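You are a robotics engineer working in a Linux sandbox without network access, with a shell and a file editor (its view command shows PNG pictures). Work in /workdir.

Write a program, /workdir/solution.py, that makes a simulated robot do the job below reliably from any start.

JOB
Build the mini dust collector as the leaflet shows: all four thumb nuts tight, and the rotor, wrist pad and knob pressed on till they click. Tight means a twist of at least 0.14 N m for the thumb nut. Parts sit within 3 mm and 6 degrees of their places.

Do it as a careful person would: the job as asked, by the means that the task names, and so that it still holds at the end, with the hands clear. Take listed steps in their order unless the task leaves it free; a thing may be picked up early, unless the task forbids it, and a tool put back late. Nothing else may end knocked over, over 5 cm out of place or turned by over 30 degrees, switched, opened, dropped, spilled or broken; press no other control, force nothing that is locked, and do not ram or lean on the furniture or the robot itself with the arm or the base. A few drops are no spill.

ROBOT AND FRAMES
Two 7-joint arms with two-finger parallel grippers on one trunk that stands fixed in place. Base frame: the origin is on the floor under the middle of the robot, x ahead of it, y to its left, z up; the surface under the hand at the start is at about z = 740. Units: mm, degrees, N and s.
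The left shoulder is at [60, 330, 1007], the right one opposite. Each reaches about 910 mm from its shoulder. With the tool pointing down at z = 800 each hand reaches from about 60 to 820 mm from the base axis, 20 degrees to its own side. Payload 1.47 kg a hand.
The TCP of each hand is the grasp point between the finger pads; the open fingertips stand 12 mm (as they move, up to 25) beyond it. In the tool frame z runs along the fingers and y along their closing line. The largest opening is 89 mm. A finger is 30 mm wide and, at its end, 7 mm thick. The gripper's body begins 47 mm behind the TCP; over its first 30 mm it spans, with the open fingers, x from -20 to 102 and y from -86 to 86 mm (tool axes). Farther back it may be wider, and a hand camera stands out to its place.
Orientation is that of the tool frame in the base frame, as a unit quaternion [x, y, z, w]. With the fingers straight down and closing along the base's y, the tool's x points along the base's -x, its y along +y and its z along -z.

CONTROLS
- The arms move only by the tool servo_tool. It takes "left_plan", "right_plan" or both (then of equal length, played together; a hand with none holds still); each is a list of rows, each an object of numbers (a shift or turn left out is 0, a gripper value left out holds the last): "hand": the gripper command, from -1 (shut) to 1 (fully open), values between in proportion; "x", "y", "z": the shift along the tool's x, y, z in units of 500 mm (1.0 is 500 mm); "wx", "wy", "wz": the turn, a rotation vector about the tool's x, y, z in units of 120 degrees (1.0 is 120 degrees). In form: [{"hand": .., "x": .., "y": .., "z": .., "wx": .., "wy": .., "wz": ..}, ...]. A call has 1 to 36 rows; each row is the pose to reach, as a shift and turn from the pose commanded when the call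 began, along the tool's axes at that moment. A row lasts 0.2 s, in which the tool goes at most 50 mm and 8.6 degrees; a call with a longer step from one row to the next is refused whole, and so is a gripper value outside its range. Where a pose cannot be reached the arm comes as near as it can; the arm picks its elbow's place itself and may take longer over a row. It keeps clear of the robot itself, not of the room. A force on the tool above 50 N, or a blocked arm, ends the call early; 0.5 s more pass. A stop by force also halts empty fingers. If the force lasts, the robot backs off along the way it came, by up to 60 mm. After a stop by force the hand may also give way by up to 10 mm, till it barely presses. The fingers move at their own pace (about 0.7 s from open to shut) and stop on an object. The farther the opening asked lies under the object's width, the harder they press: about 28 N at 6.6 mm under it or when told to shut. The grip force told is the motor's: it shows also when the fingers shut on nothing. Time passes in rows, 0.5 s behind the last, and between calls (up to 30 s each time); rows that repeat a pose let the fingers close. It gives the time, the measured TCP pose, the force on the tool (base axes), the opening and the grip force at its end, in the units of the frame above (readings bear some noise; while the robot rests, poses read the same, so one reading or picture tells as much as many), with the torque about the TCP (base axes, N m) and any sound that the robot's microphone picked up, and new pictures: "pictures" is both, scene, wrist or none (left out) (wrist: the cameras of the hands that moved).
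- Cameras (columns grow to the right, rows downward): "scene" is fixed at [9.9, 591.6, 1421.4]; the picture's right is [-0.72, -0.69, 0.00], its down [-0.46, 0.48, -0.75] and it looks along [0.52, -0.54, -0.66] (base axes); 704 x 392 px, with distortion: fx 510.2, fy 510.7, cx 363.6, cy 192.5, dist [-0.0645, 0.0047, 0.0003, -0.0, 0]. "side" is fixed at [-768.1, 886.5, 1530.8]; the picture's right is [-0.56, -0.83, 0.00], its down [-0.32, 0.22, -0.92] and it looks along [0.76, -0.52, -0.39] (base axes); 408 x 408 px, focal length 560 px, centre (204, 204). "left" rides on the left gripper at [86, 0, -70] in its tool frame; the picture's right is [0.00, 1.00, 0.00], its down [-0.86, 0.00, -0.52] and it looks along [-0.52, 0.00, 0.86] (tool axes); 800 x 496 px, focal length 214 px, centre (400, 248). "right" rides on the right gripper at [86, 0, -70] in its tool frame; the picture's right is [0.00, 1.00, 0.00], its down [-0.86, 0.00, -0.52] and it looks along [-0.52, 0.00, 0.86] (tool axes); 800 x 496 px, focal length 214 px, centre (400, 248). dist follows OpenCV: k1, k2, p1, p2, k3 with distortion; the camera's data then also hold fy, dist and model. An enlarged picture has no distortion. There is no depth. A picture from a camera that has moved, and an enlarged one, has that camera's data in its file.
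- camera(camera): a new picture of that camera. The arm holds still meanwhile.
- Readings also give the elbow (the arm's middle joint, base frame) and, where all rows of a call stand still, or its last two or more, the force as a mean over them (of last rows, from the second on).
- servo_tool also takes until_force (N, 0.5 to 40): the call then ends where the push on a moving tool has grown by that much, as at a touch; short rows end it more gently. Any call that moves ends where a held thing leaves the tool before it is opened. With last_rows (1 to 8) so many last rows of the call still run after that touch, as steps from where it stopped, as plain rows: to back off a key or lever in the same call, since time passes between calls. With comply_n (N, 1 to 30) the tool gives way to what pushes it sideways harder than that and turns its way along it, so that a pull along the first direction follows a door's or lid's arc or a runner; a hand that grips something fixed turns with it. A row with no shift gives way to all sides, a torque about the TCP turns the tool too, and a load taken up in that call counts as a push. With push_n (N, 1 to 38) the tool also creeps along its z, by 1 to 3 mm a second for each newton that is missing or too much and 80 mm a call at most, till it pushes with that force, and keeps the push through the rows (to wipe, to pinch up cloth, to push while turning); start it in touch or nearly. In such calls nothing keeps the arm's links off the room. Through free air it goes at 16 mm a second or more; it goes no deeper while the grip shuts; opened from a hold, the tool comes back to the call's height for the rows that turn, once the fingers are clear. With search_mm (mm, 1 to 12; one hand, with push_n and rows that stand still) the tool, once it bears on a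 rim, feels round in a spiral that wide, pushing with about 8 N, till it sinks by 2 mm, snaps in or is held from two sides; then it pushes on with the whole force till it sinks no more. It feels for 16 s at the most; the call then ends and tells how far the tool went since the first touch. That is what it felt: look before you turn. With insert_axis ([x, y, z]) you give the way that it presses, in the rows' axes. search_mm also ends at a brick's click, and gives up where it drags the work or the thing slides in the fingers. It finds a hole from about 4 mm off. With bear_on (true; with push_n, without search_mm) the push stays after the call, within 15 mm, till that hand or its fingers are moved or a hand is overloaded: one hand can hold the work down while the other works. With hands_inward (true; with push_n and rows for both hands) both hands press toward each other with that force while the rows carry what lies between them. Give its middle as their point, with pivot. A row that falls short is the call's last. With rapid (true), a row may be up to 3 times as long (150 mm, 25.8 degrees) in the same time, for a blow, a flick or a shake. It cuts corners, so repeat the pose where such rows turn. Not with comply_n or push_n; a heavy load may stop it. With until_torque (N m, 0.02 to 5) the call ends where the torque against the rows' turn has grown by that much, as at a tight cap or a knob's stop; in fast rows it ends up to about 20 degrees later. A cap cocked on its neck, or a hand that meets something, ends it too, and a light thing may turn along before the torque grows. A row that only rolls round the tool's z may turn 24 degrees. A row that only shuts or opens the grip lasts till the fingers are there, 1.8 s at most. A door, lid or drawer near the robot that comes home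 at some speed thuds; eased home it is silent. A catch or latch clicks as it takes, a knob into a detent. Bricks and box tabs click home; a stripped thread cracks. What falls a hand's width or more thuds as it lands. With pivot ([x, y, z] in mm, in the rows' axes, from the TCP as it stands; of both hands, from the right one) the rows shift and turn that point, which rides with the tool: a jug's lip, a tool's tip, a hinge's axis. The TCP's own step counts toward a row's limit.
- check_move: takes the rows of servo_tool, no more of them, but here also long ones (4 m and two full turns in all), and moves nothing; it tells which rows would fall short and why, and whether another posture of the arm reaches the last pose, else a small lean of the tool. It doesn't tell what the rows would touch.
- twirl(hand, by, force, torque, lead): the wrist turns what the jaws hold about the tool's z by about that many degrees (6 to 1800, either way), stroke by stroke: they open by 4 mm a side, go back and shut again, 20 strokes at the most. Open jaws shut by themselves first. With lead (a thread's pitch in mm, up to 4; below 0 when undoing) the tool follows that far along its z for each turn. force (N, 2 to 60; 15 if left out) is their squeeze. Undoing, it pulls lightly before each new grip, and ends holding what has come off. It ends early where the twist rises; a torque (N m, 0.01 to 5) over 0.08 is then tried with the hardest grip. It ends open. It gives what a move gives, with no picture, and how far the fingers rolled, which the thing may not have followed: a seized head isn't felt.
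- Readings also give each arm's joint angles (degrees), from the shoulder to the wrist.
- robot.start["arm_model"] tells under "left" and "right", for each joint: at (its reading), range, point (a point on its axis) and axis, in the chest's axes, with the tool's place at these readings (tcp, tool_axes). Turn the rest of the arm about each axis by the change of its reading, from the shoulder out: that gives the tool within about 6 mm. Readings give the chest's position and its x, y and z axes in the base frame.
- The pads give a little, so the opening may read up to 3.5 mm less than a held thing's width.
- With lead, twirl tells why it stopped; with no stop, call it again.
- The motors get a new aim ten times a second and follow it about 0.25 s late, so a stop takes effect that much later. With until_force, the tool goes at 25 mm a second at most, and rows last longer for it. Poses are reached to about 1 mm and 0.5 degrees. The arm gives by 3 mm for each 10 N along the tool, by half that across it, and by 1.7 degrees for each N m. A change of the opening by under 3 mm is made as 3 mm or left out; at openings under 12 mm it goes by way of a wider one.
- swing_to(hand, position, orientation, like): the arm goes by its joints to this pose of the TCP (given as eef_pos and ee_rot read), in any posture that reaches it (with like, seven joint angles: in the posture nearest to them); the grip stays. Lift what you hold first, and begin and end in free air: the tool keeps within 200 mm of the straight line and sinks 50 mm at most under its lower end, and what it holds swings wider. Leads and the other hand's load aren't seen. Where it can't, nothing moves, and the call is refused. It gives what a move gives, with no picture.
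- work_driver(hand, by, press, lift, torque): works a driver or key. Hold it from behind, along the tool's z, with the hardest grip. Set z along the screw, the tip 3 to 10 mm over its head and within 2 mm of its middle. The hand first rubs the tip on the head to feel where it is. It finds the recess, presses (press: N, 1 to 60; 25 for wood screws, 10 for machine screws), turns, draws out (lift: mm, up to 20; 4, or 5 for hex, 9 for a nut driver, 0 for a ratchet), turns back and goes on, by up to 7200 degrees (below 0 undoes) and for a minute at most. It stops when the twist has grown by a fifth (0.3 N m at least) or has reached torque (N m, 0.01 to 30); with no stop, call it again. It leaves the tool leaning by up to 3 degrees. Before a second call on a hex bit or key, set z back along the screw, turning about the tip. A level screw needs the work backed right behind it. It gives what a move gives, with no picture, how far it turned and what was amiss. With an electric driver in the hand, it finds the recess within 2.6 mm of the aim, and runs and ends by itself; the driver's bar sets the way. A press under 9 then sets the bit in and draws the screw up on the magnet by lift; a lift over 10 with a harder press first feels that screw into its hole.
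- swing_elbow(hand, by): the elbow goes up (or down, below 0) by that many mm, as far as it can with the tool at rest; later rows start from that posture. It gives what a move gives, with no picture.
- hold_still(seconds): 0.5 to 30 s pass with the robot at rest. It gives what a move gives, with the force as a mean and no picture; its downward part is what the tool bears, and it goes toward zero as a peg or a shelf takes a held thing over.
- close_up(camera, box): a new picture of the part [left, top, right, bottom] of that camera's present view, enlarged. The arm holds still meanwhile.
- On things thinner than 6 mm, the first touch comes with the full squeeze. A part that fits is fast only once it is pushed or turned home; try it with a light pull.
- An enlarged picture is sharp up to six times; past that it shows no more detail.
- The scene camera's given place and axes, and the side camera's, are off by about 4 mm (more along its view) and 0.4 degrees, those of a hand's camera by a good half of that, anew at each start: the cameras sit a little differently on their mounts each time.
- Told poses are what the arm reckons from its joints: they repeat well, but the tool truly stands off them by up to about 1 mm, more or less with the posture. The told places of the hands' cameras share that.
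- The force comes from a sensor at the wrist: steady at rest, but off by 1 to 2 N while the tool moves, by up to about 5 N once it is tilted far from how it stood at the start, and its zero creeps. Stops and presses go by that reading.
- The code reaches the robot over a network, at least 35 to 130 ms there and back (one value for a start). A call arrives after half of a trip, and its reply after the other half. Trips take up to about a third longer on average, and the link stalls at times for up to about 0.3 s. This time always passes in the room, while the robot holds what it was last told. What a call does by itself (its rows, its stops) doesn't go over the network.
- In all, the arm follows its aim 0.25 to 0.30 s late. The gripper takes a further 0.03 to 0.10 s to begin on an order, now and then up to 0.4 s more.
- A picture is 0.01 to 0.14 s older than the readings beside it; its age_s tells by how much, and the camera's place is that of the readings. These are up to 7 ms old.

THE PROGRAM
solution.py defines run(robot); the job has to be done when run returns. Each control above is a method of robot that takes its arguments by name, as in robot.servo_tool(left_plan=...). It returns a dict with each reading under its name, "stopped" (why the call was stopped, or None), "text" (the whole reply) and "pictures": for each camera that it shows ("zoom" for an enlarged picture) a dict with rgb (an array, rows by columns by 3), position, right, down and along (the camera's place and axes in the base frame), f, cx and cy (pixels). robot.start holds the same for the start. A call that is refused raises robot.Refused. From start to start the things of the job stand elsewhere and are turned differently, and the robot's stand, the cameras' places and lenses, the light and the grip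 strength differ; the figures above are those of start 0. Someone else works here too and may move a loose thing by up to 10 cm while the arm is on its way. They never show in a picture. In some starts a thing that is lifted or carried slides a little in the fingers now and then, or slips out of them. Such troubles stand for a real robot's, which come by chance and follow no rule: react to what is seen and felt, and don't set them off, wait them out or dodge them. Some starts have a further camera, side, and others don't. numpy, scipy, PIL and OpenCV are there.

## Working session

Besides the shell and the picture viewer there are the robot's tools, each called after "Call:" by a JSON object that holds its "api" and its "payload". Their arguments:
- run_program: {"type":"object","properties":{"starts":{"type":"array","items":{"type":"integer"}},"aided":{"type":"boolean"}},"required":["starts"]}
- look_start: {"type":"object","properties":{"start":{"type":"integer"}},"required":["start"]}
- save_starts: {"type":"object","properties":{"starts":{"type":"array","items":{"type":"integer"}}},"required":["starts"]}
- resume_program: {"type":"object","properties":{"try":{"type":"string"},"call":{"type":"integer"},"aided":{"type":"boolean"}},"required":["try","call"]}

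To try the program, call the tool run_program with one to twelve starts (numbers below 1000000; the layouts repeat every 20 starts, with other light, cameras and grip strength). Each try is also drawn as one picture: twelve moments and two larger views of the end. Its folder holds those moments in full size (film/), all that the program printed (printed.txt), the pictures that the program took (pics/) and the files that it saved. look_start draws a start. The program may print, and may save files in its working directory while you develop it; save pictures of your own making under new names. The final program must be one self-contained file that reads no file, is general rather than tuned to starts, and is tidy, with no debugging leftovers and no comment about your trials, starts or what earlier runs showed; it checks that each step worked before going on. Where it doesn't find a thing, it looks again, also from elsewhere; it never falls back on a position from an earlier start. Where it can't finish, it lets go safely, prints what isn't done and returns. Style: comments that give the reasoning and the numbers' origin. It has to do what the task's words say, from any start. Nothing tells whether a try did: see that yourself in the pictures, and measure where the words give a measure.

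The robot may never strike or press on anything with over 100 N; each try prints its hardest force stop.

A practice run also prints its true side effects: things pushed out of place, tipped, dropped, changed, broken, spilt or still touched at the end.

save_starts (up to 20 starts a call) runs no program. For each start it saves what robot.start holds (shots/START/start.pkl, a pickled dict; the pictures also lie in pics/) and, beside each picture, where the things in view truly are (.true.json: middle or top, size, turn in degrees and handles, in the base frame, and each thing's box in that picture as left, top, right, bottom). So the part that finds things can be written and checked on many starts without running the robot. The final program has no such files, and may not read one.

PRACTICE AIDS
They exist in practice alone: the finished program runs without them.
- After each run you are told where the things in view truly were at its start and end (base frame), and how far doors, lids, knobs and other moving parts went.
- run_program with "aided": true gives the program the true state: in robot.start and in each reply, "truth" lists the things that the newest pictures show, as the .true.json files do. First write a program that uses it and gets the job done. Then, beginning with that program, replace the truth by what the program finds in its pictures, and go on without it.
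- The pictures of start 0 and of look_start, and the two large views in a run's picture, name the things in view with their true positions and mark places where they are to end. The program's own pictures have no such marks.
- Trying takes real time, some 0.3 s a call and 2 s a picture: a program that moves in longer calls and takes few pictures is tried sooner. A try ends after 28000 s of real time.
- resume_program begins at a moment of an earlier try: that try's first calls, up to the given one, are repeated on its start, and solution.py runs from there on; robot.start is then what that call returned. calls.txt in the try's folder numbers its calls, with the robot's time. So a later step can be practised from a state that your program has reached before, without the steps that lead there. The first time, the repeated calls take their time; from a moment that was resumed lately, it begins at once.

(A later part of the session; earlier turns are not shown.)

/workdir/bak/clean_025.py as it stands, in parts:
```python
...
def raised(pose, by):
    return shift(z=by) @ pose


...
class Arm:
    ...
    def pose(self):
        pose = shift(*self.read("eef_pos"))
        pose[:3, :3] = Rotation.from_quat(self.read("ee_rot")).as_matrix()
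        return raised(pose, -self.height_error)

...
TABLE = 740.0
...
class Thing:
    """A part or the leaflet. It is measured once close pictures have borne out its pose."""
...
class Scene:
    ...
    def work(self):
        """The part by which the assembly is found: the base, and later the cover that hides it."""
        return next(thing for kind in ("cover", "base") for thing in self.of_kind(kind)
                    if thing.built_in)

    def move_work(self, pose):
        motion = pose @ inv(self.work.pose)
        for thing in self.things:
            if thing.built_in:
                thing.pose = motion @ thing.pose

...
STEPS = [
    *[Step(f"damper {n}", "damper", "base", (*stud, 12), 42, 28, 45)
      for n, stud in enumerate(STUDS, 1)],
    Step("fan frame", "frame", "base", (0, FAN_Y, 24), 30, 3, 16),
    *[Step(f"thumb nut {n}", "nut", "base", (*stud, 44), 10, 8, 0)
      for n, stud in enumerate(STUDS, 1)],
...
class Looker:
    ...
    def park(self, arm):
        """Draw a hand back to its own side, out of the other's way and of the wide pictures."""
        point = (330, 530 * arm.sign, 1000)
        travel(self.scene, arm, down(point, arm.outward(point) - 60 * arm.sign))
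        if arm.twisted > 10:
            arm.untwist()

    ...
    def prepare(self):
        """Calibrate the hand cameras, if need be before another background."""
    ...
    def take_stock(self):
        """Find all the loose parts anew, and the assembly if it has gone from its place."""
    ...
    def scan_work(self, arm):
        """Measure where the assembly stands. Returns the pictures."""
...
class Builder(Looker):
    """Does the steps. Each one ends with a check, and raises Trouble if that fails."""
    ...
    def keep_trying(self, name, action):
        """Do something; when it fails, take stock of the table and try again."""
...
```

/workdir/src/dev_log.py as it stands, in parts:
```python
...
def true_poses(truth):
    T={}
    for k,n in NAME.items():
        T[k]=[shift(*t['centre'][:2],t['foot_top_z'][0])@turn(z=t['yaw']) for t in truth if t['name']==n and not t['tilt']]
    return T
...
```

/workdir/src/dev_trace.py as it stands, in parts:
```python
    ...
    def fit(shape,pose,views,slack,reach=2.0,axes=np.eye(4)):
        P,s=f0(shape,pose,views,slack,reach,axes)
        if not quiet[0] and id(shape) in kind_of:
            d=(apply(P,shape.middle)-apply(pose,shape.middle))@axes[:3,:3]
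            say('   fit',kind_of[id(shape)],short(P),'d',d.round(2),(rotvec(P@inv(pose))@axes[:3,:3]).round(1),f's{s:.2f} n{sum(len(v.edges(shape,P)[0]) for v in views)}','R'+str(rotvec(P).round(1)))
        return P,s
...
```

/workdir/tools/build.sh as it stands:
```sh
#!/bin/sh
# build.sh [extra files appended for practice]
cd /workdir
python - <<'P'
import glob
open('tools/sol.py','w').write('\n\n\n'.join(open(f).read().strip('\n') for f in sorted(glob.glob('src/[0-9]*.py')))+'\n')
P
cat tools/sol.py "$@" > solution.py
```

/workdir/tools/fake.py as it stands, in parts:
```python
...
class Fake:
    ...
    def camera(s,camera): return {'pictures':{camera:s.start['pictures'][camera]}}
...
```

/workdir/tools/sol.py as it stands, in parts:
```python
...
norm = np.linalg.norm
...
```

View /workdir/runs/025_start309/film.png

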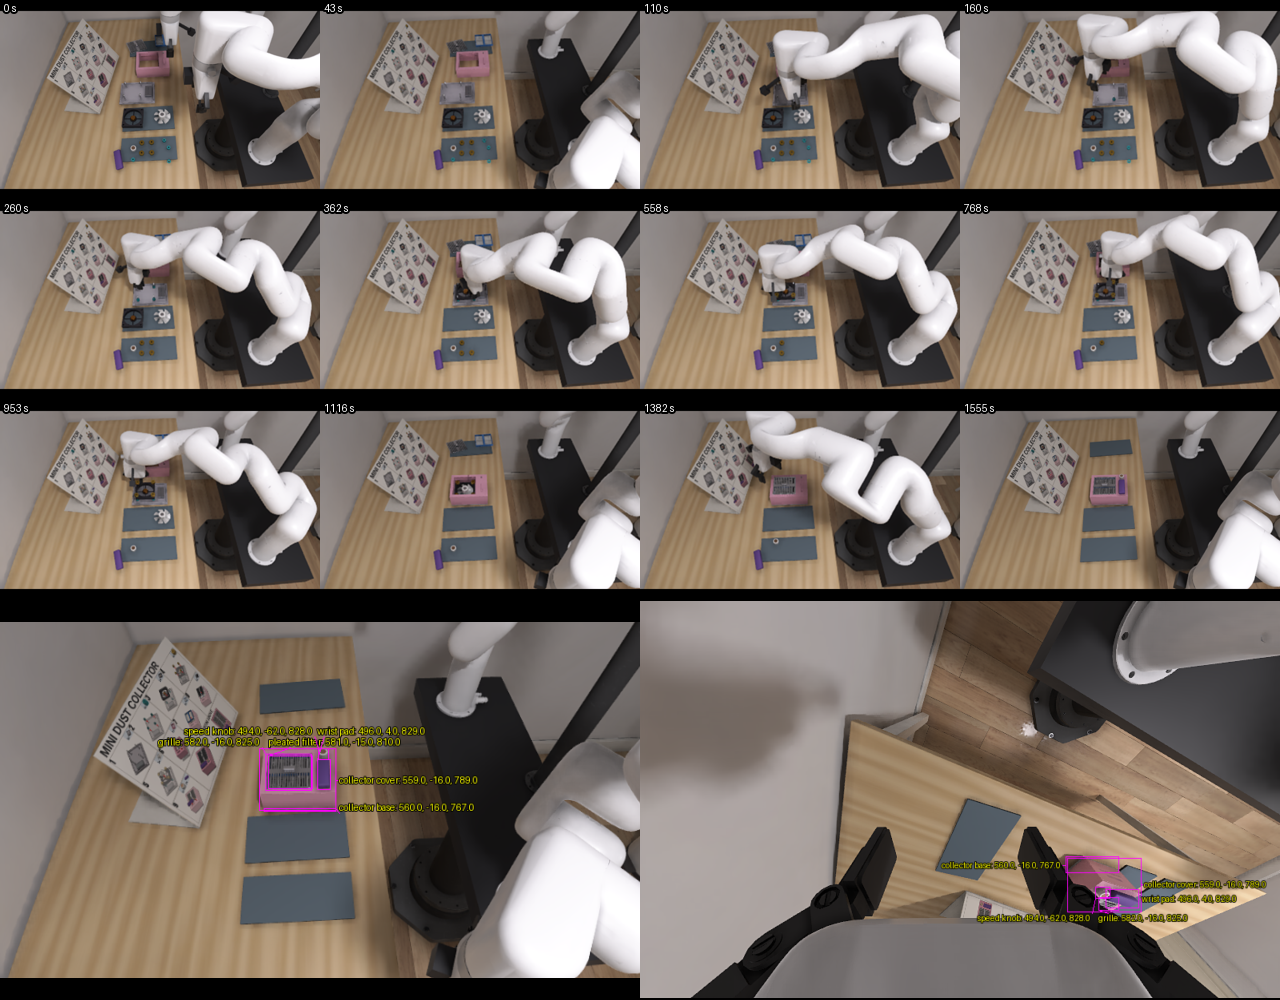

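```bash
cd /workdir && export PYTHONPATH=$PYTHONPATH:tools; cat > /tmp/chk.py <<'EOF'
import numpy as np
D={ # base x y yaw | 4 dampers | frame yaw | cover | filter | grille | 4 nuts | rotor | pad | knob
300:"583 36 -80|639 87,557 72,571 -8,652 6|605 39 -170|583 36 -80|604 41 100|604 40 100|638 87,557 73,571 -8,653 6|605 39|516 44 100|528 -21",
301:"514 15 -88|493 55,575 58,578 -25,495 -28|536 15 92|513 15 -88|536 16 -88|535 16 -88|576 58,496 -27,493 55,578 -25|536 15|449 32 -88|451 -34",
303:"479 -112 -93|462 -70,545 -75,458 -152,540 -156|501 -114 -93|479 -112 -93|501 -113 87|501 -113 87|545 -75,462 -70,458 -152,540 -157|502 -114|416 -89 86|412 -155",
304:"512 -73 -94|572 -118,495 -30,490 -113,577 -37|534 -75 -94|511 -74 -94|534 -75 86|533 -75 86|490 -113,578 -36,495 -31,572 -119|534 -75|449 -50 -94|444 -116",
308:"505 -72 -98|480 -110,562 -122,573 -40,492 -29|527 -76 82|506 -73 -98|529 -76 -98|529 -75 -98|481 -110,562 -122,492 -29,574 -40|528 -76|445 -45 82|436 -111",
309:"560 -16 -91|541 26,624 24,539 -57,622 -58|582 -17 -1|559 -16 -91|581 -15 89|582 -16 89|624 25,541 26,540 -56,622 -58|583 -17|496 4 -91|494 -62",
310:"527 -148 -94|592 -111,504 -187,510 -105,587 -192|549 -150 -4|527 -148 -94|549 -149 -94|549 -149 -94|504 -187,592 -111,587 -193,510 -105|549 -150|464 -124 -94|459 -190",
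311:"530 -36 -87|591 8,509 4,596 -74,513 -78|553 -36 -87|530 -37 -87|552 -35 93|552 -35 -87|595 -74,509 4,513 -79,591 8|553 -37|465 -21 -87|468 -87",
312:"515 -61 -91|495 -102,497 -19,580 -22,577 -104|538 -63 89|515 -62 -91|538 -61 -91|537 -61 89|579 -22,497 -20,495 -102,577 -104|538 -63|452 -41 -91|450 -107",
313:"584 40 -89|565 -2,647 82,648 -1,565 81|607 40 1|584 39 -89|606 40 91|606 40 -89|566 -2,647 82,564 80,648 0|607 39|520 57 -89|521 -9",
317:"571 -17 -92|550 -57,636 22,633 -60,554 25|593 -18 -2|571 -18 -92|592 -18 -92|593 -18 88|551 -58,636 22,633 -60,553 25|594 -18|507 3 88|505 -62",
319:"459 -125 -100|514 -176,432 -162,528 -94,446 -81|481 -129 -10|459 -124 -100|482 -128 80|481 -127 80|447 -81,528 -95,514 -176,433 -162|481 -130|399 -95 -100|388 -160"}
ST=[(x,22+y) for x in(-41.25,41.25) for y in(-41.25,41.25)]
T=[('damper',ST,0),('frame',[(0,22)],90),('cover',[(0,0)],360),('filter',[(0,22)],180),('grille',[(0,22)],180),('nut',ST,0),('rotor',[(0,22)],0),('pad',[(-18,-64)],180),('knob',[(48,-64)],0)]
for s,t in D.items():
    f=t.split('|');bx,by,a=map(float,f[0].split());c,n=np.cos(np.radians(a)),np.sin(np.radians(a));w=(0,'');wa=0
    for (k,P,sym),g in zip(T,f[1:]):
        for e in g.split(','):
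            v=list(map(float,e.split()));dx,dy=v[0]-bx,v[1]-by;p=np.array([c*dx+n*dy,-n*dx+c*dy])
            w=max(w,(round(float(min(np.linalg.norm(p-q) for q in P)),1),k))
            if sym: wa=max(wa,abs((v[2]-a+sym/2)%sym-sym/2))
    print(s,w,wa)
EOF
python /tmp/chk.py; tail -14 src/dev_log.py; tail -8 src/dev_trace.py; grep -n 'height_error\|CORR\|gauge' runs/024_start294/log.txt | head -5; sed -n '990,996p' runs/024_start294/calls.txt | cut -c1-120
```

```text
300 (1.6, 'pad') 0
301 (1.6, 'damper') 0
303 (1.7, 'pad') 1.0
304 (1.4, 'cover') 0
308 (2.4, 'filter') 0
309 (1.7, 'filter') 0
310 (1.6, 'pad') 0
311 (2.4, 'rotor') 0
312 (1.9, 'rotor') 0
313 (1.7, 'rotor') 0
317 (1.0, 'rotor') 0
319 (1.9, 'grille') 0
            return r
        return g
    _h='left'
def true_poses(truth):
    T={}
    for k,n in NAME.items():
        T[k]=[shift(*t['centre'][:2],t['foot_top_z'][0])@turn(z=t['yaw']) for t in truth if t['name']==n and not t['tilt']]
    return T
_main=globals().get('run')
def run(robot):
    t0=time.time()
    try: (globals().get('explore') or _main)(Spy(robot))
    except Exception: say(traceback.format_exc()); builtins.print(traceback.format_exc()[-300:])
    say('real time',round(time.time()-t0),'cpu',round(time.process_time()))
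            if n in('inspect','twist'): say('<<',n,round(r,3))
            if n=='gauge_height': say('CORR',self.active.side,-self.active.height_error)
            if n=='measure_hold': say('<< hold',a[0].load.kind,a[0].hold[:3,3].round(2),rotvec(inv(self.last_pick.grasp.tool)@inv(a[0].hold)).round(1),'foot on work',apply(inv(self.scene.work.pose)@a[0].pose@a[0].hold,(0,0,0)).round(2))
            return r
        setattr(cls,n,w)
    for n in('take_stock','scan','scan_work','inspect'): wrap_(Looker,n)
    for n in('take_hold','measure_hold','put_down','pull_base','gauge_height','set_in','tighten','twist','press','fit','free_hands'): wrap_(Builder,n)
_trace()
44:>> gauge_height right cpu18
52:CORR right -0.8834107598037235
65:>> gauge_height right cpu19
78:CORR right -0.9501860211610165
79:>> gauge_height left cpu19
990 1944.5 s servo_tool
991 1949.4 s servo_tool
992 1950.8 s servo_tool
993 1952.0 s servo_tool
994 1956.6 s servo_tool
995 1957.6 s servo_tool
996 1957.7 s camera
```

```bash
cd /workdir; cat > src/ex9.py <<'EOF'
def explore(robot):
    b=Builder(robot); b.prepare(); robot.camera(camera='scene')
    cover=true_poses(robot.truth)['cover'][0]; base=raised(cover,-9); host={'base':base}
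    th=Thing('base',base); th.built_in=th.measured=True; b.scene.things=[th]
    for st in STEPS[:-4]:
        th=Thing(st.kind,host[st.host]@st.seat); th.built_in=th.measured=True; host[st.kind]=th.pose; b.scene.things.append(th)
    b.take_stock()
    for arm in list(b.arms):
        b.scan_work(arm); arm,e=b.work_seen_by,b.scene.work.pose[2,3]-TABLE-9
        arm.height_error,arm.aim=arm.height_error+e,raised(arm.aim,-e); b.scene.move_work(raised(b.scene.work.pose,-e))
    for step in STEPS[-4:-2]:
        clicks=b.link.clicks
        b.keep_trying(step.name,lambda attempt:b.fit(step,attempt,clicks))
    for arm in b.arms: b.park(arm)
EOF
sh tools/build.sh src/dev_log.py src/dev_trace.py src/ex9.py
```

```text
(no output)
```

Call:
{"api": "resume_program", "payload": {"try": "024_start294", "call": 992, "aided": true}}

```text
start 294: the program ran to its end; ended at 2117 s after 109 calls; force stops 0; side effects: none; picture: runs/026_start294/film.png
truly, at the start (base frame, mm): collector base middle [551.0, -53.0, 767.0], turned -86.0 degrees; rubber damper middle [435.0, 231.0, 752.0], turned -5.0 degrees; rubber damper middle [397.0, 254.0, 752.0], turned 118.0 degrees; rubber damper middle [406.0, 354.0, 747.0], turned 2.0 degrees; rubber damper middle [575.0, 321.0, 752.0], turned 144.0 degrees; fan frame middle [579.0, 117.0, 756.0], turned -86.0 degrees; collector cover middle [535.0, -218.0, 780.0], turned -90.0 degrees; pleated filter middle [441.0, -465.0, 752.0], turned -75.0 degrees; grille middle [625.0, -435.0, 754.0], turned 167.0 degrees; thumb nut middle [500.0, 356.0, 751.0], turned 5.0 degrees; thumb nut middle [480.0, 269.0, 754.0], turned 53.0 degrees; thumb nut middle [540.0, 309.0, 754.0], turned -90.0 degrees; thumb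 nut middle [540.0, 261.0, 754.0], turned -90.0 degrees; fan rotor middle [450.0, 108.0, 760.0], turned -86.0 degrees; wrist pad middle [614.0, 285.0, 754.0], turned -90.0 degrees; speed knob middle [577.0, 285.0, 754.0], turned -90.0 degrees
truly, at the end (base frame, mm): collector base middle [535.0, -39.0, 767.0], turned -86.0 degrees; rubber damper middle [596.0, 6.0, 758.0], turned 31.0 degrees; rubber damper middle [513.0, 1.0, 758.0], turned 65.0 degrees; rubber damper middle [600.0, -76.0, 758.0], turned -52.0 degrees; rubber damper middle [519.0, -82.0, 758.0], turned -12.0 degrees; fan frame middle [558.0, -38.0, 774.0], turned 4.0 degrees; collector cover middle [535.0, -39.0, 789.0], turned -86.0 degrees; pleated filter middle [556.0, -37.0, 810.0], turned -86.0 degrees; grille middle [557.0, -36.0, 825.0], turned 94.0 degrees; thumb nut middle [601.0, -76.0, 792.0], turned 23.0 degrees; thumb nut middle [519.0, -81.0, 792.0], turned 107.0 degrees; thumb nut middle [513.0, 1.0, 792.0], turned -100.0 degrees; thumb nut middle [596.0, 7.0, 792.0], turned -150.0 degrees; fan rotor middle [557.0, -38.0, 782.0], turned 77.0 degrees; wrist pad middle [614.0, 285.0, 754.0], turned -90.0 degrees; speed knob middle [577.0, 285.0, 754.0], turned -90.0 degrees
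```

```bash
cd /workdir && sh tools/build.sh && cmp solution.py bak/clean_025.py && echo same; n=$(grep -n 'take_hold filter' runs/026_start294/log.txt | head -1 | cut -d: -f1); sed -n "$((n-12)),$((n+24))p" runs/026_start294/log.txt | cut -c1-190; grep -n '^!!' runs/026_start294/log.txt
```

```text
same
#43 2017.8s r n13 g89 p [510.1, -136.1, 882.1] y80.1 t0.2 q127 F [0.6, -0.6, 0.0] T [0.11, 0.08, 0.01] gap 88.8 0.1
#44 close_up right [217, 83, 438, 304]
#45 2019.8s r n6 g89 p [646.6, -160.5, 877.9] y80.0 t0.1 q123 F [0.7, -0.4, -0.3] T [0.09, 0.08, 0.01] gap 88.8 0.0
#46 close_up right [359, 84, 582, 308]
   locate filter [ 575.19 -169.98  739.74] y92.5 t0.0 moved 3.0 s0.96 R[ 0.  -0.  92.5]
>> scan_work right cpu13
#47 2022.8s r n7 g89 p [627.6, -24.6, 989.9] y100.1 t0.3 q114 F [1.0, -0.5, -0.1] T [0.09, 0.13, 0.02] gap 88.8 0.1
#48 close_up right [357, 84, 582, 308]
#49 2025.0s r n7 g89 p [443.2, -57.9, 989.8] y100.1 t0.2 q115 F [0.8, -0.6, 0.0] T [0.11, 0.11, 0.02] gap 88.8 0.1
#50 close_up right [214, 83, 440, 309]
   fit cover [534.98 -37.94 749.39] y-86.1 t0.0 d [-0.06 -1.38  0.39] [-0. -0.  0.] s0.93 n624 R[ -0.   -0.  -86.1]
   fit cover [534.97 -37.94 749.4 ] y-86.1 t0.0 d [-0.   -0.01  0.01] [-0.  0.  0.] s0.93 n624 R[ -0.   -0.  -86.1]
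>> take_hold filter right cost3.5 p0 o0 open26 [ 575.4  -174.86  771.25] y-177.5 t168.0 cpu14
#51 2029.5s r n15 g26 p [575.7, -178.2, 856.3] y-177.4 t11.8 q8 F [0.8, -0.2, 0.1] T [0.05, 0.09, 0.04] gap 25.6 0.1
#52 2033.2s r n15 until_force=4 p [574.4, -178.1, 786.4] y-177.5 t12.2 q8 F [0.3, -0.1, 0.1] T [0.04, 0.01, 0.03] gap 25.6 0.1
#53 close_up right [257, 126, 541, 410]
   fit filter [ 575.05 -170.78  739.93] y92.5 t0.3 d [-0.11  0.19  0.18] [0.1 0.2 0. ] s0.93 n228 R[ 0.2  0.1 92.5]
#54 2034.5s r n3 p [575.2, -179.1, 786.5] y-177.8 t12.0 q9 F [0.7, -0.2, 0.2] T [0.04, 0.09, 0.05] gap 25.6 0.1
#55 2035.7s r n3 p [575.5, -179.0, 786.6] y-177.7 t12.0 q9 F [0.7, -0.4, 0.0] T [0.08, 0.09, 0.05] gap 25.6 0.1
#56 2037.9s r n7 until_force=3 p [575.8, -176.0, 772.5] y-177.5 t12.1 q9 F [0.8, -0.1, 0.5] T [0.03, 0.04, 0.05] gap 25.6 0.2 STOP row 7 (right hand): touch
#57 2039.9s r n5 g0 p [575.7, -176.1, 772.4] y-177.5 t12.1 q9 F [0.5, -0.2, 0.0] T [0.05, 0.06, 0.05] gap 12.8 27.7
>> set_in right filter  cpu14
#58 2043.3s r n13 p [557.7, -35.9, 866.1] y-176.3 t0.4 q36 F [0.7, -0.3, -0.5] T [0.06, 0.1, 0.02] gap 12.8 27.9
>> measure_hold right cpu14
#59 close_up right [241, 128, 555, 441]
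   fit filter [557.88 -36.36 833.07] y93.6 t2.8 d [ 0.69  0.13 -0.03] [-2.6 -0.3  0.1] s0.44 n220 R[-1.8  2.5 93.6]
   fit filter [557.29 -35.67 828.65] y93.8 t0.5 d [ 0.11 -0.33 -0.62] [-0.3 -0.  -0.1] s0.55 n222 R[-0.2  0.5 93.8]
<< hold filter [-0.27 -0.3  37.12] [0.3 0.  0.1] foot on work [-0.74 22.32 79.26]
#60 close_up right [216, 83, 582, 449]
   fit cover [534.73 -38.5  748.96] y-86.2 t0.0 d [-0.25 -0.55 -0.44] [-0.   0.  -0.1] s0.78 n152 R[ -0.    0.  -86.2]
#61 2044.7s r n2 until_force=4 p [556.6, -37.3, 860.7] y-176.3 t0.6 q35 F [0.5, -0.4, -0.4] T [0.07, 0.06, 0.02] gap 12.8 27.4
#62 2045.9s r n3 p [557.4, -36.9, 860.6] y-176.3 t0.3 q36 F [0.8, -0.1, -0.4] T [0.02, 0.11, 0.02] gap 12.8 27.6
#63 2047.2s r n3 p [556.4, -37.6, 860.3] y-176.3 t0.3 q36 F [0.6, -0.2, -0.3] T [0.04, 0.07, 0.02] gap 12.8 28.1
#64 2048.4s r n3 p [556.9, -38.0, 860.4] y-176.3 t0.6 q35 F [0.5, -0.6, -0.2] T [0.11, 0.06, 0.01] gap 12.8 28.0
#65 2052.0s r n15 until_force=3 p [557.1, -37.7, 839.2] y-176.3 t0.8 q36 F [0.8, -1.0, 2.3] T [0.2, 0.05, 0.0] gap 12.0 27.9
>> measure_hold right cpu14
#66 close_up right [246, 128, 549, 431]
```

```bash
cd /workdir && cmp solution.py bak/clean_025.py && echo same; grep -n -i -E 'truth|open\(|pickle|imwrite|\.save|debug|trial|earlier run|start [0-9]|TODO|say\(' solution.py; grep -n 'print(' solution.py; head -26 solution.py; grep -n 'def edges' -A8 solution.py | head -40
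```

```text
same
1704:        print("Not found on the table:", ", ".join(lacking))
2131:                print(f"{name}: {trouble}")
2150:        print(f"Giving up: {trouble}.")
2156:        print(f"The hands could not be drawn back: {trouble}.")
2158:        print("Not done:", ", ".join(step.name for step in left))
2160:        print("The dust collector is built.")
"""Build the mini dust collector in the order of its leaflet.

The leaflet's steps: 1 base, 2 four dampers on the studs, 3 fan frame, 4 four thumb nuts,
5 rotor, 6 cover (its deck over the power block), 7 filter, 8 grille (both with their
middle bar along the box), 9 knob and wrist pad.

Everything is found with the hand cameras. Colour tells roughly where a part lies; its pose
comes from fitting the edges of its measured shape to enlarged pictures. A part is measured
again in the fingers, set in by feel, and then checked in its place.

Units are mm, degrees, N and N m. A pose is a 4 x 4 matrix.
"""
import itertools
from functools import cached_property, lru_cache

import cv2
import numpy as np
from scipy.spatial import ConvexHull
from scipy.spatial.transform import Rotation


class Trouble(Exception):
    """An attempt did not work; it may be tried again."""


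# ---------------------------------------------------------------- geometry
214:    def edges(self, eye):
215-        """The edge samples that an eye can see; both are in the shape's own axes."""
216-        edges = np.vstack([b.outline(eye, np.clip(b.radius / 14, 0.9, 4)) for b in self.outlined]
217-                          + self.marks + (self.soles if eye[2] < 0 else []))
218-        return edges[~self.hides(eye, edges[:, :3], -0.15)]
219-
220-
221-# The parts' sizes are measured from calibrated pictures. Each part's origin is the middle of
222-# its foot; y runs along the box, from the power block or deck toward the fan.
--
395:    def edges(self, shape, pose):
396-        """The visible edge points of a shape, and the edges' normals in the picture."""
397-        edges = shape.edges(apply(inv(pose), self.pose[:3, 3]))
398-        edges = edges[self.shows(apply(pose, edges[:, :3]))]
399-        points = apply(pose, edges[:, :3])
400-        way = self.project(points + 0.01 * edges[:, 3:] @ pose[:3, :3].T) - self.project(points)
401-        return points, unit(way)[:, ::-1] * [1, -1]
402-
403-    def nearest_edges(self, pixels, normals, reach):
--
506:    def edges(self, shape, pose):
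507-        points = apply(pose, self.marks[:, :3])
508-        way = self.project(points + 0.01 * self.marks[:, 3:]) - self.project(points)
509-        return points, unit(way)[:, ::-1] * [1, -1]
510-
511-
512-def mount_from_fingers(views):
513-    """Where the camera truly sits on the hand; it is some mm off its told place."""
514-    shape = hand_shape(0)
```

```bash
cd /workdir && cmp solution.py bak/clean_025.py && echo same
```

```text
same
```

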